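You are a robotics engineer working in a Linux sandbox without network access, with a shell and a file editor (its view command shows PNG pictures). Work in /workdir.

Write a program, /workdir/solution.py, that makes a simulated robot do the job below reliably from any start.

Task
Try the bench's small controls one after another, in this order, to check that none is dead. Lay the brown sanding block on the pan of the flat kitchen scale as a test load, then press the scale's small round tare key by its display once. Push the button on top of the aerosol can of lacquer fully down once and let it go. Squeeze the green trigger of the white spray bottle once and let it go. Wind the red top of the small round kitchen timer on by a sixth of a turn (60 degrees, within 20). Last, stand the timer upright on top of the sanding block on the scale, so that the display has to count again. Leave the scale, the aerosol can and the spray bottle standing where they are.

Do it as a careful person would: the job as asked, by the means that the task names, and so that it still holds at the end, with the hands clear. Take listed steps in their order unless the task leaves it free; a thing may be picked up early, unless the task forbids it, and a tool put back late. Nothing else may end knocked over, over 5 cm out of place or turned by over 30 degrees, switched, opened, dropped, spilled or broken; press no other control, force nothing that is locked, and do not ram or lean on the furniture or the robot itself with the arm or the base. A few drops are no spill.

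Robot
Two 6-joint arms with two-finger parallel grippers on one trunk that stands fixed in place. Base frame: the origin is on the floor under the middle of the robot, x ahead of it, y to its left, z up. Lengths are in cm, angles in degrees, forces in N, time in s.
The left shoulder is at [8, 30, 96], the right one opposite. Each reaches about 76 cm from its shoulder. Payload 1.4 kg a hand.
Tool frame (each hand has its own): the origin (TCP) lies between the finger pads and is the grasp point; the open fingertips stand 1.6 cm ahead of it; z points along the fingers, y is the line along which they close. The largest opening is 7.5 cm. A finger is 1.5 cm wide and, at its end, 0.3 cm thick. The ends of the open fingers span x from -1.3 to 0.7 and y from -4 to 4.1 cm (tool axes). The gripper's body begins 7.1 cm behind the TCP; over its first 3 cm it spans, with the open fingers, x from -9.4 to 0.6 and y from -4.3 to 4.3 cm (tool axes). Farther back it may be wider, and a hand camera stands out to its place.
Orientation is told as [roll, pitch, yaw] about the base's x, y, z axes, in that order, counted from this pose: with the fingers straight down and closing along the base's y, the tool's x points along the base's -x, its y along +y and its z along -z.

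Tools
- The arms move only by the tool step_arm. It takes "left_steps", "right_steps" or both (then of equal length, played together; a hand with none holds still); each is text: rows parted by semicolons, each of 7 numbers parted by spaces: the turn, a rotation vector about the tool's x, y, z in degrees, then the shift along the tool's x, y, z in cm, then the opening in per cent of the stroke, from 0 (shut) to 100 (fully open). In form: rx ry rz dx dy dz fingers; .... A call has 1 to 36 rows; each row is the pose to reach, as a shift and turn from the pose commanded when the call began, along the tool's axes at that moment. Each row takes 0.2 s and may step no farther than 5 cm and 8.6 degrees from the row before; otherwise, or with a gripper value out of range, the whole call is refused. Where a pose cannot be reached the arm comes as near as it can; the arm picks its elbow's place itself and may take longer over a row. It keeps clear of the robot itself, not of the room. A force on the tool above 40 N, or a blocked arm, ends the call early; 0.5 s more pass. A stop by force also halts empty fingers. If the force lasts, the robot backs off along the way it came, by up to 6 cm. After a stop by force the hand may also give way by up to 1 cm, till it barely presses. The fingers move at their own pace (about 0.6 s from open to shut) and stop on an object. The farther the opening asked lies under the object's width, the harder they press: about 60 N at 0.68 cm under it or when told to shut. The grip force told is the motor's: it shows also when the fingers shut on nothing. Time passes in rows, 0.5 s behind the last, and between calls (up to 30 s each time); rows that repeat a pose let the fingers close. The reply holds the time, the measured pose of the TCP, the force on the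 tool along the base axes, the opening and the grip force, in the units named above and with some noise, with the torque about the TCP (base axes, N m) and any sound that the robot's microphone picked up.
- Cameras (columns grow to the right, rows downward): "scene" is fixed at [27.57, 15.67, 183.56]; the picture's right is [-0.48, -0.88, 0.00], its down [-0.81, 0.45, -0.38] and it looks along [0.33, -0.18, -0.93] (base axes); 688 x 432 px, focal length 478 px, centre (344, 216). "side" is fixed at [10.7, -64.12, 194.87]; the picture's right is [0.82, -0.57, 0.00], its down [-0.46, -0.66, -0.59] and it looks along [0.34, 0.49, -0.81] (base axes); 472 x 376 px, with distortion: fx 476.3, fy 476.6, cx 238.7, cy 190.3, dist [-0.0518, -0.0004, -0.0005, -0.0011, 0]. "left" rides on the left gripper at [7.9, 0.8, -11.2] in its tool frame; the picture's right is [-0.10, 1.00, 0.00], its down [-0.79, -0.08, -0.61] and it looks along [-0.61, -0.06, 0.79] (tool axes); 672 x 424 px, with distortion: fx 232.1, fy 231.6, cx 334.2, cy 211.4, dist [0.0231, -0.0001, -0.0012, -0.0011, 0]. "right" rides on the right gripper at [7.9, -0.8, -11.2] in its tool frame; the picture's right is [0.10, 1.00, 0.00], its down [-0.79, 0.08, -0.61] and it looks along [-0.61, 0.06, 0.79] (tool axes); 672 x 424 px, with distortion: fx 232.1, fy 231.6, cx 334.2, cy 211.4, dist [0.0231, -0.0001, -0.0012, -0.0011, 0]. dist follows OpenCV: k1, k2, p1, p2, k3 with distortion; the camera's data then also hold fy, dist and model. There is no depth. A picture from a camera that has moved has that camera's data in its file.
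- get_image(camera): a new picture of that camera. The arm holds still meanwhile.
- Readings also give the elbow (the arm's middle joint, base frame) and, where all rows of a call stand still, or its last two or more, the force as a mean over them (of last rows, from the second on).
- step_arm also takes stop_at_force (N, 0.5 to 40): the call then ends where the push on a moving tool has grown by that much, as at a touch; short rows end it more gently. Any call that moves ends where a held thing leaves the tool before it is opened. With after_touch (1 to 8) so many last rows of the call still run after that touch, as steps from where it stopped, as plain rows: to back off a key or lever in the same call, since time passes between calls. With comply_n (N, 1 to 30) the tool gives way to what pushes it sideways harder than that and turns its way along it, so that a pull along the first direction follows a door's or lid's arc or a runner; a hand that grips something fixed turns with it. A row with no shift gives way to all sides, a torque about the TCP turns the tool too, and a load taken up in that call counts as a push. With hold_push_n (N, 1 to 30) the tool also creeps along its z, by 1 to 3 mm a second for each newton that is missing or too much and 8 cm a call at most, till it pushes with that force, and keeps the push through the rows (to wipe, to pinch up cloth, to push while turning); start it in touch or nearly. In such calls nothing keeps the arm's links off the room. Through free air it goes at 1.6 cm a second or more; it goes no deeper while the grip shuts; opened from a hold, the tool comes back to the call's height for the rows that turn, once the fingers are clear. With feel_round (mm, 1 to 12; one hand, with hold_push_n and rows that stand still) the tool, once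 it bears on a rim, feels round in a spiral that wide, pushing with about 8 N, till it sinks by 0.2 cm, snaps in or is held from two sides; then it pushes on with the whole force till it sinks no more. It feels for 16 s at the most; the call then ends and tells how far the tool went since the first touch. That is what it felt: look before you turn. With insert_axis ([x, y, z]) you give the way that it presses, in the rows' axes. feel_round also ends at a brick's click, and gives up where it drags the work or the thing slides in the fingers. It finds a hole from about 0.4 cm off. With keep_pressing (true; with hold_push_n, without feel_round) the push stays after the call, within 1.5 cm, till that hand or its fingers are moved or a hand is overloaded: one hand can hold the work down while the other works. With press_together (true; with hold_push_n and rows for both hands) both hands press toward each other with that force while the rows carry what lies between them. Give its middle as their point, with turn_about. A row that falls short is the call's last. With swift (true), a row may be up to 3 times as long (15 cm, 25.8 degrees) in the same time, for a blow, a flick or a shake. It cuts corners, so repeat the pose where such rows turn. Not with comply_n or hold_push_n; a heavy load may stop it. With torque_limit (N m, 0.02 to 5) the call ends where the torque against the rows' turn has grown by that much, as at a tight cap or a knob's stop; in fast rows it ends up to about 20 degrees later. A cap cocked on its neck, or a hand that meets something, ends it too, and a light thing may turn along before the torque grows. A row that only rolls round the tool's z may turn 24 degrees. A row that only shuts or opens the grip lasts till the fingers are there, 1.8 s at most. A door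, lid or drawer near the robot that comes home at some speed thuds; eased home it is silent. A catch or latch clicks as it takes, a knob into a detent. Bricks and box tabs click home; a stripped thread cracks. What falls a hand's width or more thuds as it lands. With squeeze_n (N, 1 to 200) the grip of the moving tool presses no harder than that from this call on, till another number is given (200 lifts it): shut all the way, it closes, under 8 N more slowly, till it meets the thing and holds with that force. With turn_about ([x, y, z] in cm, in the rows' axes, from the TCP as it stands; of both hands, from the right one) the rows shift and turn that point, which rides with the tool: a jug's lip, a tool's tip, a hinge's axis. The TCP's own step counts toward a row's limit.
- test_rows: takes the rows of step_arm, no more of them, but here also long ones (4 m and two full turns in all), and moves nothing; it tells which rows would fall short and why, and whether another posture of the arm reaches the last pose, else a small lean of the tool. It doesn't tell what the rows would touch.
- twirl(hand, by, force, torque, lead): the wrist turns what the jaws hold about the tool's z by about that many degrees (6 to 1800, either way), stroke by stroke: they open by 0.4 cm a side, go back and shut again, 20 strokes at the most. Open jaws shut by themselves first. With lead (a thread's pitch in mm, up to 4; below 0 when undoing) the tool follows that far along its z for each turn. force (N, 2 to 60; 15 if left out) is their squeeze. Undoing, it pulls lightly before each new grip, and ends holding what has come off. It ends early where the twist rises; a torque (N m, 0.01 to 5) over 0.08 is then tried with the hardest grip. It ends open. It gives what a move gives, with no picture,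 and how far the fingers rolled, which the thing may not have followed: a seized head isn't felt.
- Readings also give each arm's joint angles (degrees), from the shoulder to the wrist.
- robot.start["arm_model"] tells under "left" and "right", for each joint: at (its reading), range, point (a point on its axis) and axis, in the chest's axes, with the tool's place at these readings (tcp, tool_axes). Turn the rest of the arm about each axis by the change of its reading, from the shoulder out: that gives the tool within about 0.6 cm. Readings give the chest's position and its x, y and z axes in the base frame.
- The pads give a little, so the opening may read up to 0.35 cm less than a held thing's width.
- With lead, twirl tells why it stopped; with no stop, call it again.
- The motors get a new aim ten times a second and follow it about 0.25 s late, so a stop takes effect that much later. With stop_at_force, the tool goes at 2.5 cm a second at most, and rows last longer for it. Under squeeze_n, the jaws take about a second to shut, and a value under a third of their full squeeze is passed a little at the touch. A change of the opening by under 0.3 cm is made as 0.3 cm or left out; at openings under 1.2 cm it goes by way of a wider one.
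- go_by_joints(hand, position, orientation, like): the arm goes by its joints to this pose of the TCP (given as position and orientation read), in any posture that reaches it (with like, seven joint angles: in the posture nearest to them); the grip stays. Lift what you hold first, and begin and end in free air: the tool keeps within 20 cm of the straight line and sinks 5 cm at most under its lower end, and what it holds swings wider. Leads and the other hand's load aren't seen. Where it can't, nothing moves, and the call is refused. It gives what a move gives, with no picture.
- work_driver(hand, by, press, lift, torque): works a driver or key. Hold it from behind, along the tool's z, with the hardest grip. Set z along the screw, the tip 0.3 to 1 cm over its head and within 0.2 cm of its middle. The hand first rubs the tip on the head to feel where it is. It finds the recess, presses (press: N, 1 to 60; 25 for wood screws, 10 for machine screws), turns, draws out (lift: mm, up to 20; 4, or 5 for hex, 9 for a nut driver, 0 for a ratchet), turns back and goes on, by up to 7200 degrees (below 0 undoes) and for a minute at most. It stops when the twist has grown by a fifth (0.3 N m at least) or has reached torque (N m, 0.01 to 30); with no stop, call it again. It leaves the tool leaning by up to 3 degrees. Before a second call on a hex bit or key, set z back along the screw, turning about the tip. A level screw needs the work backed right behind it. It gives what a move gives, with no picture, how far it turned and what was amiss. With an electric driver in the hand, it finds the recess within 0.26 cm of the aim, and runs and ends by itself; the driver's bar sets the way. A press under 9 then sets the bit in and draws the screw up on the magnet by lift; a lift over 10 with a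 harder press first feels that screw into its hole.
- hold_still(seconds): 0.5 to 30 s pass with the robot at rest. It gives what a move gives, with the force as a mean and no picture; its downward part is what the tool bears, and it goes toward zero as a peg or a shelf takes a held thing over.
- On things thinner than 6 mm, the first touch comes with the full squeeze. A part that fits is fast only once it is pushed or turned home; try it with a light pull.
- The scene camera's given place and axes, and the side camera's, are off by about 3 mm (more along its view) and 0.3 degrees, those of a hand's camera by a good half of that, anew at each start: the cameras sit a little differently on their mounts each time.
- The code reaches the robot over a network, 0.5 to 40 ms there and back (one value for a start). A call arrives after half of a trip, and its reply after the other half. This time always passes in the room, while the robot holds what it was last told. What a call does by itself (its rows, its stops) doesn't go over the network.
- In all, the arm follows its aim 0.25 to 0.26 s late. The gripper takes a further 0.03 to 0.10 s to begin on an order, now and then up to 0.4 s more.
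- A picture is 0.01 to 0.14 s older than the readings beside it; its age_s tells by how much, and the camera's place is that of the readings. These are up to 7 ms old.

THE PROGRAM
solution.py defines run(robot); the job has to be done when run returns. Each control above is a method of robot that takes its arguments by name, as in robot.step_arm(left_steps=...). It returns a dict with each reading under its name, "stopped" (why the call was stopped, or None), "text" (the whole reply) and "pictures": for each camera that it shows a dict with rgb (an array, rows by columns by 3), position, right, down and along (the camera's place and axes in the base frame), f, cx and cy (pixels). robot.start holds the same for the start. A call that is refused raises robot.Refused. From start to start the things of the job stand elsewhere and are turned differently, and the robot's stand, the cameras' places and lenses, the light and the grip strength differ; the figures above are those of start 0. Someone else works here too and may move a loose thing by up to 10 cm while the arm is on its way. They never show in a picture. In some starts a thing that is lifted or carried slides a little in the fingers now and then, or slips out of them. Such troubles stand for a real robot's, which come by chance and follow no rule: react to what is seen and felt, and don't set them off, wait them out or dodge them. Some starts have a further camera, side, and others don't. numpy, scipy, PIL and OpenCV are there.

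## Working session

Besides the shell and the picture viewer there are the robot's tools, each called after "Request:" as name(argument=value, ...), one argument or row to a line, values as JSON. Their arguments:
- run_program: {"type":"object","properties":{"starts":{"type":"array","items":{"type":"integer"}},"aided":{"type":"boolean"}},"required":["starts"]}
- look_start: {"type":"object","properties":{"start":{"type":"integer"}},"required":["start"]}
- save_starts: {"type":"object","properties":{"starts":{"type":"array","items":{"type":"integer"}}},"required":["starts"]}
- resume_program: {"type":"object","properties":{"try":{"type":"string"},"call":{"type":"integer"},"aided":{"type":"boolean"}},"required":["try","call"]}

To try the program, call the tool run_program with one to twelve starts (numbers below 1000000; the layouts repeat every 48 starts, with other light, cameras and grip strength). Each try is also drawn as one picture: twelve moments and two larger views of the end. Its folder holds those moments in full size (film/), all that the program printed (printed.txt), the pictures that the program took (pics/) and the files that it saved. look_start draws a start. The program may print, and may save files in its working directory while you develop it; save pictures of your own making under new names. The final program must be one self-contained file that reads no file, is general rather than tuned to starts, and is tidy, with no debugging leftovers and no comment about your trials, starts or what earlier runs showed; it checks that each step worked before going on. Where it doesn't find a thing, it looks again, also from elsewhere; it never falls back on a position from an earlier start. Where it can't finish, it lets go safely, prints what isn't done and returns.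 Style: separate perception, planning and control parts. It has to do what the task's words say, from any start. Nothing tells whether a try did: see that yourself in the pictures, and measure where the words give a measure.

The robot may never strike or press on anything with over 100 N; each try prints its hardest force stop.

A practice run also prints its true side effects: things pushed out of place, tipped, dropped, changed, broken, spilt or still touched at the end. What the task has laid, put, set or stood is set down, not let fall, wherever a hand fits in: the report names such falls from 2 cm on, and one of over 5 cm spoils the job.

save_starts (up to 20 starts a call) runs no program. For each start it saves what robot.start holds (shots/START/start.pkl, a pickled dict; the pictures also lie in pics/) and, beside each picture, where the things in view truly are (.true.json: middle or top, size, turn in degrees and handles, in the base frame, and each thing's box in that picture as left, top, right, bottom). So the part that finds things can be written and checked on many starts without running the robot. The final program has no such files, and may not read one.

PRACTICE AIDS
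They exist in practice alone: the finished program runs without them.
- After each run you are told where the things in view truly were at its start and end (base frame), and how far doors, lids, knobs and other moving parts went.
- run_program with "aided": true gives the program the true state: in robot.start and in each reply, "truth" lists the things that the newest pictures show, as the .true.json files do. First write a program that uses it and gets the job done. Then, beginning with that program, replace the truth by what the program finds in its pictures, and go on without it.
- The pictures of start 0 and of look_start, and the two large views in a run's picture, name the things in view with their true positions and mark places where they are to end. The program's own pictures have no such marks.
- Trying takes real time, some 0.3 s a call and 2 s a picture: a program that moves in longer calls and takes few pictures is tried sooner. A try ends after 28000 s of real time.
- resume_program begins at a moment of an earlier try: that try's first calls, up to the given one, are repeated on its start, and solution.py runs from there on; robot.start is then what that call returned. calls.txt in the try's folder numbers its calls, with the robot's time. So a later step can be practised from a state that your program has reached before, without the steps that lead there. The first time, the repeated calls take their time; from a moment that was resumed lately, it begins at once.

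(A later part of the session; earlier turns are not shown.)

```bash
cd /workdir; wc -l src/*.py; cat src/a_head.py src/b_models.py src/c_arm.py
```

```text
  131 src/a_head.py
  182 src/b_models.py
  121 src/c_arm.py
  259 src/d_perc.py
  185 src/e_eyes.py
  298 src/f_plan.py
  145 src/g_control.py
  284 src/h_job.py
 1605 total
"""Bench check: load and tare the scale, try the can and the sprayer, wind the timer.

Lengths are in cm, angles in degrees and forces in N. A pose is a 4 x 4 matrix
in the base frame. The parts are: geometry, the models of the things and of the
hand, perception, planning, control, and last the job itself.
"""
import contextlib
import functools
import itertools
from dataclasses import dataclass

import cv2
import numpy as np
from scipy.linalg import block_diag
from scipy.ndimage import gaussian_filter1d, minimum_filter1d
from scipy.sparse.csgraph import dijkstra
from scipy.spatial.transform import Rotation

HANDS = ("left", "right")
UP = np.array([0.0, 0.0, 1.0])


class Failure(Exception):
    """A step that cannot be done as things stand."""


# =============================================================================
# Geometry
# =============================================================================

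FINGERS_DOWN = np.diag([-1.0, 1.0, -1.0])


def unit(v):
    return v / (np.linalg.norm(v, axis=-1, keepdims=True) + 1e-12)


def dot(a, b):
    return np.sum(a * b, axis=-1)


def wrap(angle):
    return (angle + 180.0) % 360.0 - 180.0


def rotation(vector):
    """Rotation matrix (or matrices) of a rotation vector."""
    return Rotation.from_rotvec(np.array(vector, float), degrees=True).as_matrix()


def rotation_vector(matrix):
    return Rotation.from_matrix(matrix[..., :3, :3]).as_rotvec(degrees=True)


def pose(position=(0, 0, 0), axes=np.eye(3)):
    result = np.eye(4)
    result[:3, :3], result[:3, 3] = axes, position
    return result


def inverse(a):
    return np.linalg.inv(a)


def transform(a, points):
    """Points carried by a pose; or a list of points, by each of a list of poses."""
    shift = a[:3, 3] if a.ndim == 2 else a[:, None, :3, 3]
    return np.asarray(points, float) @ np.swapaxes(a[..., :3, :3], -1, -2) + shift


def shifted(a, by):
    """The pose moved along the base axes."""
    return pose(by) @ a


def turned(a, vector, about):
    """The pose turned by a rotation vector (base axes) about a point."""
    return pose(about, rotation(vector)) @ pose(-np.asarray(about, float)) @ a


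def nudged(a, change, about):
    """The pose shifted by the first half of change and turned by the second."""
    return shifted(turned(a, change[3:], about), change[:3])


def change_between(a, b):
    return np.concatenate([b[..., :3, 3] - a[..., :3, 3], rotation_vector(b @ inverse(a))], axis=-1)


def travel(a, b):
    """How far it is between two poses, with a turn counted by the way of a point 20 cm out."""
    change = change_between(a, b)
    return np.hypot(np.linalg.norm(change[..., :3], axis=-1),
                    20 * np.radians(np.linalg.norm(change[..., 3:], axis=-1)))


def between(a, b, fractions):
    """Poses on the straight way from a to b."""
    changes = np.outer(fractions, change_between(a, b))
    poses = np.tile(a, (len(changes), 1, 1))
    poses[:, :3, 3] += changes[:, :3]
    poses[:, :3, :3] = rotation(changes[:, 3:]) @ a[:3, :3]
    return poses


def standing(position, yaw):
    return pose(position, rotation(UP * yaw))


def yaw_of(a):
    return np.degrees(np.arctan2(a[1, 0], a[0, 0]))


def lean_of(a):
    return np.degrees(np.arccos(np.clip(a[2, 2], -1, 1)))


def bearing(vector):
    return np.degrees(np.arctan2(vector[1], vector[0]))


def read_pose(readings, hand):
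    turn = Rotation.from_euler("xyz", readings[f"{hand}_orientation"], degrees=True)
    return pose(readings[f"{hand}_position"], turn.as_matrix() @ FINGERS_DOWN)


def tool_axes(azimuth, tilt):
    """Fingers raised by tilt from straight down toward azimuth, closing level."""
    return rotation(UP * azimuth) @ rotation([0, -tilt, 0]) @ FINGERS_DOWN


# =============================================================================
# Models of the things (own frame: origin under the middle, z up)
# =============================================================================

BENCH_TOP = 80.0
COLOURS = ("cork", "red", "teal", "lcd", "spot", "dark", "plain")


def level(z, half_x, half_y=None, corner=None, x=0.0, y=0.0):
    """A level outline: a circle, or a rectangle with rounded corners."""
    half_y = half_x if half_y is None else half_y
    corner = min(half_x, half_y) if corner is None else corner
    angle = np.radians(np.arange(7.5, 360, 15))
    way = np.c_[np.cos(angle), np.sin(angle)]
    xy = np.sign(way) * [half_x - corner, half_y - corner] + 1.004 * corner * way + [x, y]
    return np.c_[xy, np.full(len(xy), z)]


def loft(*parts):
    """Edges of a closed solid, given as outlines from the bottom up with a colour between each two.

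    Each row holds a point on the rim of a coloured face, the rim's direction, the
    normals of the face and of its neighbour, the way out of the face, the length
    that the point stands for, the colour, and whether the neighbour's colour differs.
    """
    outlines, colours = list(parts[::2]), list(parts[1::2])
    shrunk = [o.mean(0) + 1e-3 * (o - o.mean(0)) for o in (outlines[0], outlines[-1])]
    v = np.array([shrunk[0], *outlines, shrunk[1]])
    colours = [colours[0], *colours, colours[-1]]
    quads = np.stack([v[:-1], np.roll(v[:-1], -1, 1), np.roll(v[1:], -1, 1), v[1:]], 2)
    normals = unit(np.cross(quads[:, :, 2] - quads[:, :, 0], quads[:, :, 3] - quads[:, :, 1]))
    rows = []
    for i, j in np.ndindex(quads.shape[:2]):
        for side, (di, dj) in enumerate([(-1, 0), (0, 1), (1, 0), (0, -1)]):
            if colours[i] is None or not 0 <= i + di < len(quads):
                continue
            normal, other = normals[i, j], normals[i + di, (j + dj) % quads.shape[1]]
            differs = colours[i] != "plain" and colours[i + di] not in (None, colours[i])
            if not differs and normal @ other > 0.9999:
                continue
            a, b = quads[i, j, side], quads[i, j, (side + 1) % 4]
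            length = np.linalg.norm(b - a)
            count = int(np.ceil(length / 0.6))
            for k in range(count):
                rows.append([*(a + (b - a) * (k + 0.5) / count), *unit(b - a), *normal, *other,
                             *unit(np.cross(b - a, normal)), length / count,
                             COLOURS.index(colours[i]), differs])
    return np.array(rows)


@dataclass
class Model:
    edges: list       # what a camera sees of it: lofts
    prisms: list      # what a hand must keep clear of: x, y, half x, half y, corner, bottom, top
    marks: list       # coloured patches to search for: colour, place, width
    symmetry: float   # the turn after which it looks the same; 0 for a round thing

    def __post_init__(self):
        self.edges = np.concatenate(self.edges)


BLOCK_SIZE = np.array([11.0, 6.2, 3.0])
TIMER_RADIUS, TIMER_HEIGHT = 3.1, 6.4
DIAL_GRIP_HEIGHT = 4.5  # fingertips down to here hold the dial and miss the body
PAN, PAN_SIZE = np.array([1.8, 0.0, 1.8]), np.array([14.0, 14.6])
TARE_KEY = np.array([-8.6, -5.5, 2.1])
DISPLAY = np.array([-8.6, 0.0, 1.8])
CAN_BUTTON = np.array([0.0, 0.0, 19.9])
TRIGGER_GRIP = np.array([0.0, -1.55, 19.5])  # midway between trigger and neck, low enough to miss the head

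MODELS = {
    "scale": Model(
        [loft(level(1.25, 10.9, 8.37, 2.0), "plain", level(1.8, 10.9, 8.37, 2.0)),
         loft(level(1.8, 0.89, x=-8.6, y=-5.5), "dark", level(1.97, 0.89, x=-8.6, y=-5.5)),
         loft(level(1.8, 1.18, 2.98, 0.02, x=-8.6), "lcd", level(1.82, 1.18, 2.98, 0.02, x=-8.6))],
        [(0, 0, 11, 8.5, 2.0, 0, 1.8), (-8.6, -5.5, 0.9, 0.9, 0.9, 0, 2.1)],
        [("spot", TARE_KEY, 1.8), ("lcd", DISPLAY, 3.0)], 360),
    "block": Model(
        [loft(level(0.3, 5.45, 3.06, 0.35), "cork", level(2.7, 5.45, 3.06, 0.35), "cork",
              level(3.0, 5.1, 2.7, 0.35))],
        [(0, 0, 5.5, 3.1, 0, 0, 3.0)], [("cork", (0, 0, 2.0), 6.0)], 180),
    "timer": Model(
        [loft(level(0, 3.1), "plain", level(3.4, 3.12), "plain", level(5.07, 3.0), "red", level(5.42, 3.0),
              "red", level(5.85, 2.73), "red", level(6.44, 1.0))],
        [(0, 0, 3.1, 3.1, 3.1, 0, TIMER_HEIGHT)], [("red", (0, 0, 5.8), 5.0)], 0),
    "can": Model(
        [loft(level(0, 3.27), "plain", level(12.85, 3.27), "teal", level(15.11, 3.27), "plain",
              level(16.5, 2.97), "plain", level(17.3, 1.97), "plain", level(18, 1.51)),
         loft(level(18.6, 0.8), "plain", level(19.85, 0.8))],
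        [(0, 0, 3.3, 3.3, 3.3, 0, 16.5), (0, 0, 2.4, 2.4, 2.4, 0, 18.0), (0, 0, 0.8, 0.8, 0.8, 0, 19.9)],
        [("teal", (0, 0, 14.5), 2.5), ("spot", (0, 0, 16.0), 6.0)], 0),
    "bottle": Model(
        [loft(level(0, 2.6, 5.4), "plain", level(9.5, 2.6, 5.4), "plain", level(12, 2.6, 4.48), "plain",
              level(14, 2.4, 3.44), "plain", level(16, 1.85, 2.4), "plain", level(18, 1.39), "plain",
              level(20.75, 1.39), "teal", level(20.77, 1.54), "teal", level(22.43, 1.54), None,
              level(24, 0.96)),
         loft(level(20.08, 0.56, 0.27, 0.1, y=-4.2), "teal", level(22, 0.56, 0.27, 0.1, y=-4.4), "teal",
              level(24.4, 0.56, 0.27, 0.1, y=-3.76), None, level(24.6, 0.56, 0.27, 0.1, y=-3.76)),
         loft(level(25.28, 0.7, 0.5, 0.1, y=-5.3), "teal", level(26.56, 0.7, 0.5, 0.1, y=-5.3)),
         loft(level(24.3, 1.2, 4.2, 0.3, y=-0.2), None, level(24.4, 1.2, 4.2, 0.3, y=-0.2), "plain",
              level(26.2, 1.2, 3.95, 0.3, y=-0.45), "plain", level(26.9, 1.0, 3.45, 0.3, y=-0.85))],
        [(0, 0, 2.9, 5.5, 2.6, 0, 12.0), (0, 0, 2.6, 4.5, 2.4, 0, 14.5), (0, 0, 2.3, 3.2, 2.3, 0, 17.0),
         (0, 0, 1.6, 1.6, 1.6, 0, 22.5), (0, -4.2, 0.6, 0.5, 0, 20.0, 24.0), (0, -0.1, 1.3, 4.4, 0.3, 23.5, 27.0),
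         (0, 3.0, 1.3, 1.3, 0, 22.0, 24.0), (0, -5.2, 0.7, 0.7, 0, 25.2, 26.6)],
        [("teal", (0, 0, 21.7), 2.0), ("teal", (0, -5.3, 26.0), 1.5)], 360),
    "stamp": Model(
        [loft(level(0.45, 1.41, 3.02, 0.1), "cork", level(1.95, 1.41, 3.02, 0.1)),
         loft(level(3.5, 0.6), None, level(4.5, 0.6), "cork", level(6.3, 1.38), "cork", level(7.2, 1.38),
              "cork", level(7.6, 1.1))],
        [(0, 0, 1.5, 3.1, 0, 0, 2.2), (0, 0, 0.9, 0.9, 0.9, 0, 5.0), (0, 0, 1.5, 1.5, 1.5, 5.0, 7.8)],
        [("cork", (0, 0, 3.5), 3.0)], 180),
}
THINGS = tuple(MODELS)
NEEDED = set(THINGS) - {"stamp"}  # the stamp only has to be kept clear of
CARRIED = {"scale": ("block", "timer"), "block": ("timer",)}  # what may rest on a thing
WEIGHTS = {"block": 0.7, "timer": 1.8}
SEATS = {"block": ("scale", PAN, np.array([2.5, 2.5, 1.0])),  # where a thing is to end, and its leeway there
         "timer": ("block", BLOCK_SIZE * UP, np.array([2.2, 1.2, 1.0]))}


def distances(name, place, points, limit=10.0):
    """How far points lie outside a thing's prisms (below zero inside), up to a limit."""
    prisms = np.array(MODELS[name].prisms).reshape(-1, 7)
    local = transform(inverse(place), points)
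    bounds = np.r_[(np.abs(prisms[:, :2]) + prisms[:, 2:4]).max(0, initial=0), prisms[:, 6].max(initial=0)]
    near = np.all(np.abs(local) < bounds + limit, axis=-1)
    x, y, z = local[near].reshape(-1, 3).T[..., None]
    middle_x, middle_y, half_x, half_y, corner, bottom, top = prisms.T
    dx, dy = np.abs(x - middle_x) - half_x + corner, np.abs(y - middle_y) - half_y + corner
    aside = np.hypot(dx.clip(0), dy.clip(0)) + np.maximum(dx, dy).clip(None, 0) - corner
    above = np.maximum(z - top, bottom - z)
    outside = np.hypot(aside.clip(0), above.clip(0)) + np.maximum(aside, above).clip(None, 0)
    result = np.full(near.shape, float(limit))
    result[near] = outside.min(1, initial=limit)
    return result


# The hand, in its tool frame. A finger is told from its root to its tip by rows of:
# z, x of its back and front edges, y of its inner and outer faces (fingers shut).
STROKE = 7.5
TIP, TIP_RADIUS = np.array([0.1, 0.0, 1.0]), 0.55  # centre and radius of the fingers' round end
FINGER_EDGE = np.array([0.85, 0.0, -0.5])         # a point on their straight front edge
FINGER = np.array([(-6.3, -9.4, 0.85, 0.25, 2.25),
                   (-5.3, -6.5, 0.85, 0.2, 2.25),
                   (-3.0, -4.05, 0.85, 0.1, 1.18),
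                   (-1.6, -2.73, 0.85, 0.0, 0.6),
                   (0.0, -1.71, 0.85, 0.0, 0.32),
                   (1.2, -0.65, 0.7, 0.0, 0.23),
                   (1.38, -0.44, 0.4, 0.0, 0.2)])


def finger_loft(side):
    outlines = [level(z, (front - back) / 2, (outer - inner) / 2, 0.03, (front + back) / 2,
                      side * (STROKE + outer + inner) / 2) for z, back, front, inner, outer in FINGER[1:]]
    return loft(outlines[0], None, *[part for o in outlines[1:] for part in (o, "dark")][:-1])


MODELS["open fingers"] = Model([finger_loft(-1), finger_loft(1)], [], [], 360)


@functools.lru_cache(maxsize=None)
def finger_balls(opening):
    """Balls (centre, radius) that fill both fingers."""
    balls = []
    for z in (1.1, 0.4, -0.4, -1.2, -2.1, -3.1, -4.3, -5.7):
        back, front, inner, outer = (np.interp(z, FINGER[:, 0], column) for column in FINGER.T[1:])
        radius = max(0.45, (outer - inner) / 2)
        count = int(np.ceil((front - back) / (1.7 * radius)))
        for x, side in itertools.product(np.linspace(back + radius, front - radius, count), (-1, 1)):
            balls.append((x, side * (opening + inner + outer) / 2, z, radius))
    return np.array(balls)


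def palm_balls(hand):
    """Balls that fill the gripper's body, and its camera on the stalk."""
    side = 0.8 if hand == "left" else -0.8
    return np.array([*[(x, y, -7.8, 1.4) for x in (-8.3, -5.7, -3.1, -0.5) for y in (-3.2, -1.1, 1.1, 3.2)],
                     *[(-4.3, 0, z, 3.2) for z in (-10.5, -13.5, -16.7)], (-8.2, 0, -9.3, 1.9),
                     *[(x, side * x / 8, -11.7, 0.8) for x in (-0.5, 1.0, 2.5, 4.0, 5.5)],
                     (8.0, side, -11.7, 1.7)])


# =============================================================================
# Model of an arm
# =============================================================================

def signed_angle(a, b, axis):
    """The angle about an axis from a to b."""
    return np.degrees(np.arctan2(dot(np.cross(a, b), axis), dot(a, b) - dot(a, axis) * dot(b, axis)))


def spun(axis, angles, vectors):
    return (rotation(np.outer(angles, axis)) @ vectors[..., None])[..., 0]


class Arm:
    """Kinematics of one arm, for many postures (rows of six joint angles) at a time.

    The true posture is the motors' reading plus offsets, which are learnt from the hand's camera.
    """

    JOINTS = [0, 1, 3, 4, 5, 6]
    STIFFNESS = np.array([80.0, 80.0, 80.0, 10.0, 10.0, 10.0])  # N m per radian
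    WANDER = np.array([0.25, 0.25, 0.35, 0.5, 0.5, 0.5])        # of the offsets, from one look to the next

    def __init__(self, start, hand):
        model = {key: np.array(value, float) for key, value in start["arm_model"][hand].items()}
        chest = pose(start["chest position"], np.array(start["chest axes"]).T)
        self.zero, self.limits = model["at"][self.JOINTS], model["range"][self.JOINTS]
        self.points = transform(chest, model["point"][self.JOINTS])
        self.axes = unit(model["axis"][self.JOINTS] @ chest[:3, :3].T)
        self.tool = chest @ pose(model["tcp"], Rotation.from_matrix(model["tool_axes"].T).as_matrix())
        self.wrist = self.points[4] + dot(self.points[5] - self.points[4], self.axes[4]) * self.axes[4]
        upper, fore = np.diff(self.points[1:4], axis=0)
        self.straight = self.zero[2] - signed_angle(upper, fore, self.axes[1])
        self.palm = palm_balls(hand)
        motor = self.wrist + 6.5 * unit(self.points[4] - self.wrist)
        self.limbs = [(1, np.linspace(*self.points[1:3], 6)[2:], 4.8),
                      (2, np.linspace(*self.points[2:4], 7), 4.5), (3, np.array([motor]), 4.2)]
        shifts = self.jacobian(self.zero, self.tool[:3, 3])[:3]
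        self.offsets = np.zeros(6)
        self.doubt = np.linalg.inv(np.eye(6) / 5.0 ** 2 + shifts.T @ shifts / 0.7 ** 2)  # of the offsets

    def links(self, postures):
        """How each of the six links has moved from where the model gives it."""
        change = np.atleast_2d(postures) - self.zero
        links = np.tile(np.eye(4), (len(change), 6, 1, 1))
        turns = rotation((change[..., None] * self.axes).reshape(-1, 3)).reshape(-1, 6, 3, 3)
        links[..., :3, :3] = turns
        links[..., :3, 3] = self.points - (turns @ self.points[..., None])[..., 0]
        for k in range(1, 6):
            links[:, k] = links[:, k - 1] @ links[:, k]
        return links

    def poses(self, postures):
        return self.links(postures)[:, 5] @ self.tool

    def postures(self, poses):
        """The postures that reach the poses; NaN where a pose is too far."""
        motion = np.reshape(poses, (-1, 4, 4)) @ inverse(self.tool)
        base, shoulder, elbow, bend = self.points[:4]
        swing_axis, pitch_axis, _, _, side_axis, roll_axis = self.axes
        wrist = motion[:, :3, :3] @ self.wrist + motion[:, :3, 3]
        swing = signed_angle(self.wrist - base, wrist - base, swing_axis)
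        wrist = base + spun(swing_axis, -swing, wrist - base)
        ahead, aside = (spun(swing_axis, -swing, motion[:, :3, :3] @ v) for v in (roll_axis, side_axis))
        pitch = signed_angle(roll_axis, ahead, pitch_axis)
        ahead, aside = spun(pitch_axis, -pitch, ahead), spun(pitch_axis, -pitch, aside)
        side = signed_angle(roll_axis, ahead, side_axis)
        roll = signed_angle(side_axis, spun(side_axis, -side, aside), roll_axis)
        span = wrist - spun(pitch_axis, pitch, self.wrist - bend) - shoulder
        upper, fore = elbow - shoulder, bend - elbow
        cosine = (dot(span, span) - upper @ upper - fore @ fore) / 2 / np.sqrt((upper @ upper) * (fore @ fore))
        fold = np.degrees(np.arccos(cosine.clip(-1, 1))) + self.straight - self.zero[2]
        lift = signed_angle(upper + spun(pitch_axis, fold, fore), span, pitch_axis)
        result = self.zero + np.c_[swing, lift, fold, pitch - lift - fold, side, roll]
        result[:, [0, 3, 5]] = wrap(result[:, [0, 3, 5]])
        result[np.abs(cosine) > 1] = np.nan
        return result

    def slack(self, postures):
        """Degrees left to the nearest joint limit or to a stretched elbow."""
        read = postures - self.offsets
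        room = np.minimum(read - self.limits[:, 0], self.limits[:, 1] - read)
        room[:, 2] = np.minimum(room[:, 2], (np.minimum(read, postures)[:, 2] - self.straight - 12) / 2)
        return np.nan_to_num(room.min(1), nan=-90.0)

    def balls(self, postures, opening):
        """Centres (for each posture) and radii of the balls that fill the arm, the palm and last the fingers."""
        links = self.links(postures)
        hand = np.concatenate([self.palm, finger_balls(round(opening, 1))])
        groups = [(links[:, k], centres, np.full(len(centres), radius)) for k, centres, radius in self.limbs]
        groups.append((links[:, 5] @ self.tool, hand[:, :3], hand[:, 3]))
        return (np.concatenate([transform(link, centres) for link, centres, _ in groups], axis=1),
                np.concatenate([radii for _, _, radii in groups]))

    def jacobian(self, posture, at):
        """How a point on the hand shifts, and the hand turns, for a degree of each joint."""
        links = self.links(posture)[0]
        axes = (links[:, :3, :3] @ self.axes[..., None])[..., 0]
        points = (links[:, :3, :3] @ self.points[..., None])[..., 0] + links[:, :3, 3]
        return np.c_[np.radians(np.cross(axes, at - points)), axes].T

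    def strain(self, posture, force, at):
        """How far past a posture the soft joints must be commanded to exert a force at a point."""
        torque = np.degrees(force @ self.jacobian(posture, at)[:3]) / 100
        return np.degrees(torque / self.STIFFNESS)

    def pose_doubt(self, posture):
        """Covariance of the hand's true pose."""
        jacobian = self.jacobian(posture, self.poses(posture)[0, :3, 3])
        return jacobian @ (self.doubt + np.diag(self.WANDER ** 2)) @ jacobian.T

    def learn(self, posture, seen, doubt):
        """Corrects the offsets: the hand, thought to be in this posture, was seen at a pose."""
        for _ in range(3):
            thought = self.poses(posture)[0]
            undo = np.linalg.pinv(self.jacobian(posture, thought[:3, 3]), rcond=0.01)
            step = undo @ change_between(thought, seen)
            posture, self.offsets = posture + step, self.offsets + step
        self.doubt = undo @ doubt @ undo.T
```

```bash
cd /workdir; cat src/d_perc.py
```

```text
# =============================================================================
# Perception
# =============================================================================

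# Doubts of a pose: standard deviations of its shift along and its turn about the base axes.
FIXED = np.full(6, 1e-4)
RESTING = np.array([0.3, 0.3, 0.03, 0.1, 0.1, 2.0])
LOOSE = np.array([1.0, 1.0, 1.0, 5.0, 5.0, 5.0])
SURE, LOST = 0.6, 0.45  # support of a thing that is taken as seen, and as gone


def ramp(value, low, high):
    return np.clip((value - low) / (high - low), 0, 1)


def colour_maps(rgb):
    """For each of COLOURS, how strongly each pixel shows it; the last two follow the brightness."""
    image = cv2.GaussianBlur(rgb.astype(np.float32), (0, 0), 0.6)
    pixels = image[::3, ::3].reshape(-1, 3)
    pixels = pixels[(pixels.max(1) < 250) & (pixels.min(1) > 0.7 * pixels.max(1))]
    white = np.median(pixels[pixels.sum(1) >= np.median(pixels.sum(1))], axis=0)
    red, green, blue = np.moveaxis(image / white, -1, 0)
    grey = (red + green + blue) / 3 + 0.06
    around = cv2.morphologyEx(grey, cv2.MORPH_CLOSE, np.ones((61, 61), np.uint8))
    return np.stack([
        ramp(np.minimum(green - blue, 2 * (red - green)) / grey, 0.06, 0.30),
        ramp((red - 2 * green + blue) / grey, 0.15, 0.75) * ramp((red - blue) / grey, 0.0, 0.2),
        ramp((np.minimum(green, 1.2 * blue) - red) / grey, 0.12, 0.50),
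        ramp((green - (red + blue) / 2) / grey, 0.015, 0.085),
        ramp(1 - grey / around, 0.1, 0.55),
        -3 * np.sqrt(grey), 5 * np.sqrt(grey)]).astype(np.float32)


def camera_of(picture):
    axes = np.array([picture["right"], picture["down"], picture["along"]], float).T
    return pose(picture["position"], Rotation.from_matrix(axes).as_matrix())


class View:
    """A picture, its camera's pose, and the robot's balls (centre, radius) that hide things in it."""

    def __init__(self, picture, camera, balls=np.empty((0, 4))):
        self.maps = colour_maps(picture["rgb"])
        self.camera = camera
        self.focal = np.array([picture["f"], picture.get("fy", picture["f"])])
        self.centre = np.array([picture["cx"], picture["cy"]])
        self.distortion = np.array(picture.get("dist", np.zeros(5)), float)
        balls = balls[np.linalg.norm(balls[:, :3] - self.eye, axis=1) > balls[:, 3] + 2]
        self.balls = np.c_[transform(inverse(camera), balls[:, :3]), balls[:, 3] + 0.15]

    @property
    def eye(self):
        return self.camera[:3, 3]

    def project(self, points):
        local = (points - self.eye) @ self.camera[:3, :3]
        depth = np.maximum(local[..., 2], 1e-3)
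        x, y = np.clip(local[..., 0] / depth, -3, 3), np.clip(local[..., 1] / depth, -3, 3)
        k1, k2, p1, p2, k3 = self.distortion
        r2 = x * x + y * y
        gain = 1 + r2 * (k1 + r2 * (k2 + r2 * k3))
        bent = np.stack([x * gain + 2 * p1 * x * y + p2 * (r2 + 2 * x * x),
                         y * gain + 2 * p2 * x * y + p1 * (r2 + 2 * y * y)], -1)
        return np.where(r2[..., None] < 4, bent * self.focal + self.centre, -1e3)

    def at_height(self, pixels, z):
        """Where the rays through pixels meet a level plane; far away if they never do."""
        flat = cv2.undistortPoints(((pixels - self.centre) / self.focal)[None], np.eye(3), self.distortion)
        rays = np.c_[flat.reshape(-1, 2), np.ones(len(pixels))] @ self.camera[:3, :3].T
        reach = (z - self.eye[2]) / rays[:, 2:]
        return self.eye + np.where(reach > 0, reach, 1e4) * rays

    def shows(self, points):
        """Which points lie in the picture and not behind the robot."""
        pixels = self.project(points)
        inside = np.all((pixels > 3) & (pixels < np.array(self.maps.shape[:0:-1]) - 4), axis=-1)
        local = (points - self.eye) @ self.camera[:3, :3]
        along = unit(local) @ self.balls[:, :3].T
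        aside = dot(self.balls[:, :3], self.balls[:, :3]) - along ** 2
        before = (along > 0) & (along < np.linalg.norm(local, axis=-1, keepdims=True))
        return inside & ~np.any(before & (aside < self.balls[:, 3] ** 2), axis=-1)

    def sample(self, colour, points):
        """The colour maps (an index into COLOURS for each point) read at the points."""
        pixels = np.clip(self.project(points), 0, np.array(self.maps.shape[:0:-1]) - 1.001)
        u, v = np.moveaxis(pixels.astype(int), -1, 0)
        a, b = np.moveaxis(pixels % 1, -1, 0)
        maps = self.maps
        return ((maps[colour, v, u] * (1 - a) + maps[colour, v, u + 1] * a) * (1 - b)
                + (maps[colour, v + 1, u] * (1 - a) + maps[colour, v + 1, u + 1] * a) * b)


class Contour:
    """The edges that a thing at a place would show in a view, with other things about it."""

    def __init__(self, view, name, place, others=None):
        self.view = view
        edges = MODELS[name].edges
        sight = transform(inverse(place), view.eye) - edges[:, :3]
        facing, neighbour_facing = dot(edges[:, 6:9], sight) > 0, dot(edges[:, 9:12], sight) > 0
        chosen = facing & (~neighbour_facing | (edges[:, 17] > 0))
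        edges, sight = edges[chosen], sight[chosen]
        own_rays = edges[:, None, :3] + unit(sight)[:, None] * np.arange(1, 10, 1.5)[:, None]
        edges = edges[distances(name, np.eye(4), own_rays).min(1) > -0.35]

        points = transform(place, edges[:, :3])
        sight = points - view.eye
        across = np.cross(edges[:, 3:6] @ place[:3, :3].T, unit(sight))
        across *= np.sign(dot(across, edges[:, 12:15] @ place[:3, :3].T))[:, None]
        pixel = np.linalg.norm(sight, axis=1) / view.focal[0]
        pixel *= (unit(sight) @ view.camera[:3, 2]).clip(0.4) ** 1.5
        length = edges[:, 15] * np.linalg.norm(across, axis=1) / pixel

        seen = view.shows(points)
        for other, other_place in (others or {}).items():
            if other != name:
                rays = points[seen, None] - sight[seen, None] * np.geomspace(0.015, 0.8, 18)[:, None]
                seen[seen] = distances(other, other_place, rays, 0).min(1) >= 0
        self.in_sight = min(1.0, length[seen].sum() / min(length.sum() / 3 + 1e-9, 300))  # 1: enough to judge by
        self.points, self.outward = points[seen], unit(across[seen])
        self.pixel, self.length = pixel[seen], length[seen]
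        self.colour = edges[seen, 16].astype(int)
        self.plain = self.colour == COLOURS.index("plain")

    def weights(self):
        """The points' shares of the contour, each colour in sight counting alike."""
        totals = np.bincount(self.colour, self.length, len(COLOURS))
        weights = self.length / np.maximum(totals[self.colour], 30.0)
        return weights / max(weights.sum(), 1.0)

    def contrast(self, gap, moved):
        """For each set of moved points, how much more colour lies gap pixels inside than outside."""
        step = self.outward * (gap * self.pixel)[:, None]
        fall = self.view.sample(self.colour, moved - step) - self.view.sample(self.colour, moved + step)
        return np.where(self.plain, np.abs(fall), fall).clip(0, 0.8) @ self.weights()

    def search(self, reach):
        """Offset (pixels, outward) and strength of the likeliest edge near each point."""
        offsets = np.arange(-reach - 3, reach + 4.0)
        steps = offsets[None, :, None] * (self.outward * self.pixel[:, None])[:, None]
        line = self.view.sample(self.colour[:, None], self.points[:, None] + steps)
        fall = 0.6 * (line[:, 1:-3] - line[:, 3:-1]) + 0.4 * (line[:, :-4] - line[:, 4:])
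        fall = np.where(self.plain[:, None], np.abs(fall), fall)
        offsets, before, here, after = offsets[3:-3], fall[:, :-2], fall[:, 1:-1], fall[:, 2:]
        peaks = np.where((here >= before) & (here > after), here.clip(0, 0.8), 0)
        best = np.argmax(peaks * np.exp(-0.5 * (offsets / reach) ** 2), axis=1)
        pick = np.arange(len(best)), best
        bend = np.minimum(before[pick] - 2 * here[pick] + after[pick], -1e-6)
        fine = np.clip(0.5 * (before[pick] - after[pick]) / bend, -0.5, 0.5)
        return offsets[best] + fine, ramp(peaks[pick], 0.08, 0.3)

    def support(self):
        """The share of the contour that the picture bears out; less where little of it is in sight."""
        offset, strength = self.search(3)
        slack = np.maximum(1.0, 0.08 / self.pixel)
        borne_out = (strength * ramp(-np.abs(offset) / slack, -2.5, -1.2)) @ self.weights()
        return float(borne_out * self.in_sight)


def levers(contour, about):
    """By how many pixels the edges move outward for a change of pose about a point."""
    turning = np.radians(np.cross(contour.points - about, contour.outward))
    return np.c_[contour.outward, turning] / contour.pixel[:, None]


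def refine(view, places, doubt, reaches, others=None, camera_doubt=np.diag(FIXED ** 2), pivot=None,
           camera_change=np.zeros(6)):
    """Fits the things' places, and within camera_doubt (a covariance) the camera, to a view's edges.

    The view's camera is corrected, turning about the pivot and beginning from camera_change.
    Gives the fitted places and the covariance of the camera's pose that remains.
    """
    start = view.camera
    pivot = view.eye if pivot is None else pivot
    prior = block_diag(np.linalg.inv(camera_doubt), *[np.diag(doubt ** -2.0)] * len(places))
    change, information = np.r_[camera_change, np.zeros(6 * len(places))], prior
    fitted, view.camera = dict(places), nudged(start, camera_change, pivot)
    for reach in reaches if places else ():
        rows, offsets, weights = [], [], []
        for k, name in enumerate(places, 1):
            contour = Contour(view, name, fitted[name], others)
            offset, strength = contour.search(reach)
            row = np.zeros((len(offset), len(prior)))
            row[:, :6] = -levers(contour, pivot + change[:3])
            row[:, 6 * k:6 * k + 6] = levers(contour, fitted[name][:3, 3])
            rows.append(row)
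            offsets.append(offset)
            weights.append(strength * contour.length * np.where(contour.plain, 0.03, 0.12))
        rows, offsets, weights = map(np.concatenate, (rows, offsets, weights))
        step = np.zeros(len(prior))
        for tolerance in np.geomspace(reach, max(reach / 3, 1.2), 5):
            weighted = rows.T * weights / (1 + ((offsets - rows @ step) / tolerance) ** 2) ** 2
            information = weighted @ rows + prior
            step = np.linalg.solve(information, weighted @ offsets - prior @ change)
        change += step
        view.camera = nudged(start, change[:6], pivot)
        fitted = {name: nudged(places[name], change[6 * k:6 * k + 6], places[name][:3, 3])
                  for k, name in enumerate(places, 1)}
    return fitted, np.linalg.inv(information)[:6, :6]


def likeliest_change(view, places, others, doubt, pivot):
    """Tries many changes of the camera's pose, drawn from its doubt, for the best fit of the contours."""
    contours = [Contour(view, name, place, others) for name, place in places.items()]
    draws = np.random.default_rng(0).standard_normal((700, 6))
    draws[0] = 0
    root, best = np.linalg.cholesky(doubt), np.zeros(6)
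    for spread, gap in ((1.3, 6), (0.5, 4), (0.2, 3)):
        trials = best + spread * draws
        changes = trials @ root.T
        turns = rotation(changes[:, 3:])
        score = -0.15 * dot(trials, trials)
        for contour in contours:
            moved = (contour.points - pivot - changes[:, None, :3]) @ turns + pivot
            score += contour.contrast(gap, moved) * np.sqrt(contour.length.sum())
        best = trials[np.argmax(score)]
    return root @ best


def patches(view, colour, width, height, middle, allowed):
    """Allowed places at a height where the view shows patches of a colour, about as wide as given."""
    size = width * view.focal[0] / max(np.linalg.norm([*middle[:2], height] - view.eye), 12)
    strength = view.maps[COLOURS.index(colour)]
    blob = cv2.GaussianBlur(strength, (0, 0), size / 4) - 0.6 * cv2.GaussianBlur(strength, (0, 0), size * 0.7)
    peaks = (blob == cv2.dilate(blob, np.ones((int(size / 2) | 3,) * 2))) & (blob > 0.08)
    if not peaks.any():
        return []
    points = view.at_height(np.argwhere(peaks)[np.argsort(-blob[peaks]), ::-1], height)
    return points[allowed(points) & view.shows(points)][:10]


def find(view, name, middle, allowed, others, doubt=RESTING):
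    """Searches a view for a thing whose foot is level with middle. Gives its support and place."""
    model = MODELS[name]
    guesses = []
    for colour, mark, width in model.marks:
        steps = np.linspace(-1, 1, 7) * max(1.0, width / 2)
        shifts = np.array(list(itertools.product(steps, steps, [0])))
        for point in patches(view, colour, width, middle[2] + mark[2], middle, allowed):
            if not model.symmetry and colour == "teal":
                point = point + 2.5 * unit((point - view.eye) * [1, 1, 0])  # the band is seen on the near side
            for yaw in np.arange(0, max(model.symmetry, 1), 12):
                place = standing(point, yaw) @ pose(-np.array(mark, float))
                contour = Contour(view, name, place)
                if contour.in_sight > 0.75:
                    gap = max(2.5, 0.7 * (steps[1] - steps[0]) / np.median(contour.pixel))
                    scores = contour.contrast(gap, contour.points + shifts[:, None])
                    guesses.append((scores.max(), shifted(place, shifts[np.argmax(scores)]), int(gap)))
    results = [(0.0, None)]
    for _, place, gap in sorted(guesses, key=lambda guess: -guess[0])[:10]:
        for free, reaches in (([2, 2, 0, 0, 0, 12], (2 * gap + 2, gap + 2)), (0, (4, 3))):
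            place = refine(view, {name: place}, np.maximum(doubt, free), reaches)[0][name]
        overlap = [distances(other, at, transform(place, [0, 0, 1.0])) for other, at in others.items()
                   if other != name]
        if min(overlap, default=1) > 0 and allowed(place[None, :3, 3])[0]:
            results.append((Contour(view, name, place, others).support(), place))
    return max(results, key=lambda result: result[0])
```

```bash
cd /workdir; cat src/e_eyes.py
```

```text
def dial_reading(view, place):
    """How far the timer's dial is wound past a numeral (0 to 60); None if its pointer is out of sight."""
    offsets = np.arange(-66, 67)
    angles = np.radians(bearing(transform(inverse(place), view.eye)) + offsets)
    ring = TIMER_RADIUS * np.c_[np.cos(angles), np.sin(angles), 0 * angles]

    def marks(colour, low, high, width):
        """How strongly marks of a colour show round the timer, between two heights."""
        points = transform(place, ring + np.linspace(low, high, 7)[:, None, None] * UP)
        band = view.sample(COLOURS.index(colour), points).mean(axis=0)
        return gaussian_filter1d((band - minimum_filter1d(band, 21)) * view.shows(points).all(axis=0), width)

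    pointer = marks("red", 2.3, 3.0, 1.5)
    at = offsets[np.argmax(pointer)]
    if pointer.max() < 0.15 or abs(at) > 57:
        return None
    ink = marks("dark", 4.45, 4.9, 4) * np.cos(np.radians(offsets)) * (np.abs(offsets) < 55)
    return float(at - np.argmax(np.bincount(offsets % 60, ink))) % 60


class Dial:
    """How far the timer is wound, followed from reading to reading. At rest it has run down to zero."""

    RUN_DOWN = 0.1  # degrees a second

    def __init__(self):
        self.angle, self.time, self.is_known = 0.0, 0.0, False

    def read(self, view, place, time):
        """Takes a reading if the view gives one; since the last, the dial has had one stroke at most."""
        reading = dial_reading(view, place)
        if reading is not None:
            least = max(self.angle - self.RUN_DOWN * (time - self.time), 0) - 12
            self.angle, self.time, self.is_known = least + (reading - least) % 60, time, True


def within_reach(points):
    """Which points lie on the part of the bench that the job's things can be on."""
    from_shoulder = np.hypot(points[:, 0] - 8, np.abs(points[:, 1]) - 30)
    return (from_shoulder < 78) & (points[:, 0] > 28)


def surface_under(points, places):
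    """The height at which a thing would rest at these points."""
    heights = np.full(len(points), BENCH_TOP)
    for name in ("scale", "block"):
        if name in places:
            place = places[name]
            inside = distances(name, place, points * [1, 1, 0] + UP * (place[2, 3] + 1)) < 0
            heights[inside] = np.maximum(heights[inside], place[2, 3] + MODELS[name].prisms[0][6])
    return heights


def evidence(views, name, place, others):
    """How far views speak for (above zero) or against a thing at a place, and the place fitted to them."""
    total = 0.0
    for view in views:
        fitted = refine(view, {name: place}, RESTING, (5, 3), others)[0][name]
        contour = Contour(view, name, fitted, others)
        support = contour.support()
        total += support - 0.35 * contour.in_sight
        place = fitted if support > SURE else place
    return total, place


class Eyes:
    """Keeps the places of the things, and the arms' offsets, in step with what the cameras show."""

    def __init__(self, robot, hands):
        self.robot, self.hands = robot, hands
        self.places = {}
        self.fixed = [camera for camera in ("scene", "side") if camera in robot.start["pictures"]]
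        self.mounts = {name: self.find_mount(name) for name in HANDS}

    def find_mount(self, name):
        """The camera's pose on a hand, from how it sees the open fingers."""
        picture, tool = self.robot.start["pictures"][name], read_pose(self.robot.start, name)
        view = View(picture, camera_of(picture))
        refine(view, {"open fingers": tool}, FIXED, (10, 6, 4, 3, 3), camera_doubt=np.eye(6) * 0.17 ** 2)
        return inverse(tool) @ view.camera

    def view(self, camera):
        """A new view, its camera and the things that it bears out fitted to each other."""
        picture = self.robot.get_image(camera=camera)["pictures"][camera]
        balls = np.concatenate([hand.balls() for hand in self.hands.values()])
        hand = self.hands.get(camera)
        if hand is None:
            view = View(picture, camera_of(picture), balls)
            self.register(view, np.diag([0.4, 0.4, 0.6, 0.3, 0.3, 0.3]) ** 2, view.eye)
            return view
        view = View(picture, hand.pose @ self.mounts[camera], balls)
        if hand.load:
            self.fit_load(view, hand)
        doubt = self.register(view, hand.arm.pose_doubt(hand.posture), hand.pose[:3, 3])
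        if doubt is not None:
            hand.arm.learn(hand.posture, view.camera @ inverse(self.mounts[camera]), doubt)
        return view

    def occluders(self):
        return {**self.places, **{hand.load.name: hand.pose @ hand.load.place
                                  for hand in self.hands.values() if hand.load}}

    def register(self, view, doubt, pivot):
        """Fits a view to the known things. Gives the doubt that remains, or None if none is borne out."""
        start, others = view.camera, self.occluders()
        chosen = {name: place for name, place in self.places.items()
                  if Contour(view, name, place, others).in_sight > 0.6}
        while chosen:
            change = likeliest_change(view, chosen, others, doubt, pivot)
            fitted, remaining = refine(view, chosen, RESTING, (8, 5, 3, 3), others, doubt, pivot, change)
            support = {name: Contour(view, name, place, others).support() for name, place in fitted.items()}
            worst = min(support, key=support.get)
            if support[worst] > LOST and max(support.values()) > SURE:
                for name in fitted:
                    if support[name] > SURE:
                        self.put(name, fitted[name])
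                return remaining
            del chosen[worst]
            view.camera = start
        return None

    def put(self, name, place):
        """Notes a place; a thing that is about upright is taken to rest flat on what lies under it."""
        if lean_of(place) < 4:
            under = {other: at for other, at in self.places.items() if name in CARRIED.get(other, ())}
            place = standing([*place[:2, 3], surface_under(place[None, :3, 3], under)[0]], yaw_of(place))
        self.places[name] = place

    def fit_load(self, view, hand):
        """Finds how the held thing now sits in the fingers."""
        name, expected = hand.load.name, hand.pose @ hand.load.place
        fits = [refine(view, {name: expected}, doubt, reaches)[0][name]
                for doubt, reaches in ((LOOSE / 3, (6, 4, 3)), (LOOSE, (24, 16, 10, 6, 4, 3)))]
        supports = [Contour(view, name, place).support() for place in fits]
        best = int(supports[1] > supports[0] + 0.05)
        if supports[best] > LOST and travel(expected, fits[best]) > 1.0:
            hand.load.place = inverse(hand.pose) @ fits[best]

    def search(self, name, views):
        """Looks for a thing all over the views, and notes the place that they bear out best."""
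        others = {other: place for other, place in self.occluders().items() if other != name}
        under = {other: at for other, at in self.places.items() if name in CARRIED.get(other, ())}
        guesses = [self.places[name]] if name in self.places else []
        middle = guesses[0][:3, 3] if guesses else np.array([55.0, 0.0, BENCH_TOP])
        heights = {BENCH_TOP, *surface_under(np.array([at[:3, 3] for at in under.values()]).reshape(-1, 3), under)}
        for view, height in itertools.product(views, heights):
            def allowed(points):
                return within_reach(points) & (np.abs(surface_under(points, under) - height) < 0.1)
            guesses.append(find(view, name, np.r_[middle[:2], height], allowed, others)[1])
        weighed = [evidence(views, name, guess, others) for guess in guesses if guess is not None]
        weight, place = max(weighed, key=lambda pair: pair[0], default=(0, None))
        if weight > 0.15:
            self.put(name, place)
        return weight > 0.15

    def survey(self, cameras):
        """Searches these cameras' views for each thing not clearly where it was. Gives needed ones not found."""
        views, unsure = [], THINGS
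        for camera in cameras:
            views.append(self.view(camera))
            if not self.places or camera == cameras[-1]:
                unsure = [name for name in THINGS if name not in self.places
                          or evidence(views, name, self.places[name], self.places)[0] < 0.6]
                unsure = [name for name in unsure if not self.search(name, views)]
        return NEEDED.intersection(unsure)

    def look(self, hand, name):
        """Gives a view from a hand if it shows the thing, and no other thing has moved."""
        view, others = self.view(hand.name), self.occluders()
        contours = {other: Contour(view, other, place, others) for other, place in self.places.items()}
        missing = [other for other, contour in contours.items() if contour.support() < (
            LOST if other == name else 0.25 * (contour.in_sight == 1))]
        if not missing:
            return view
        before, views = dict(self.places), [view, *map(self.view, self.fixed)]
        for other in missing:
            self.search(other, views)
        if any(travel(before[other], self.places[other]) > 1.5 for other in missing):
            return None
        if name in missing:
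            hand.arm.doubt *= 4
            return None
        return view
```

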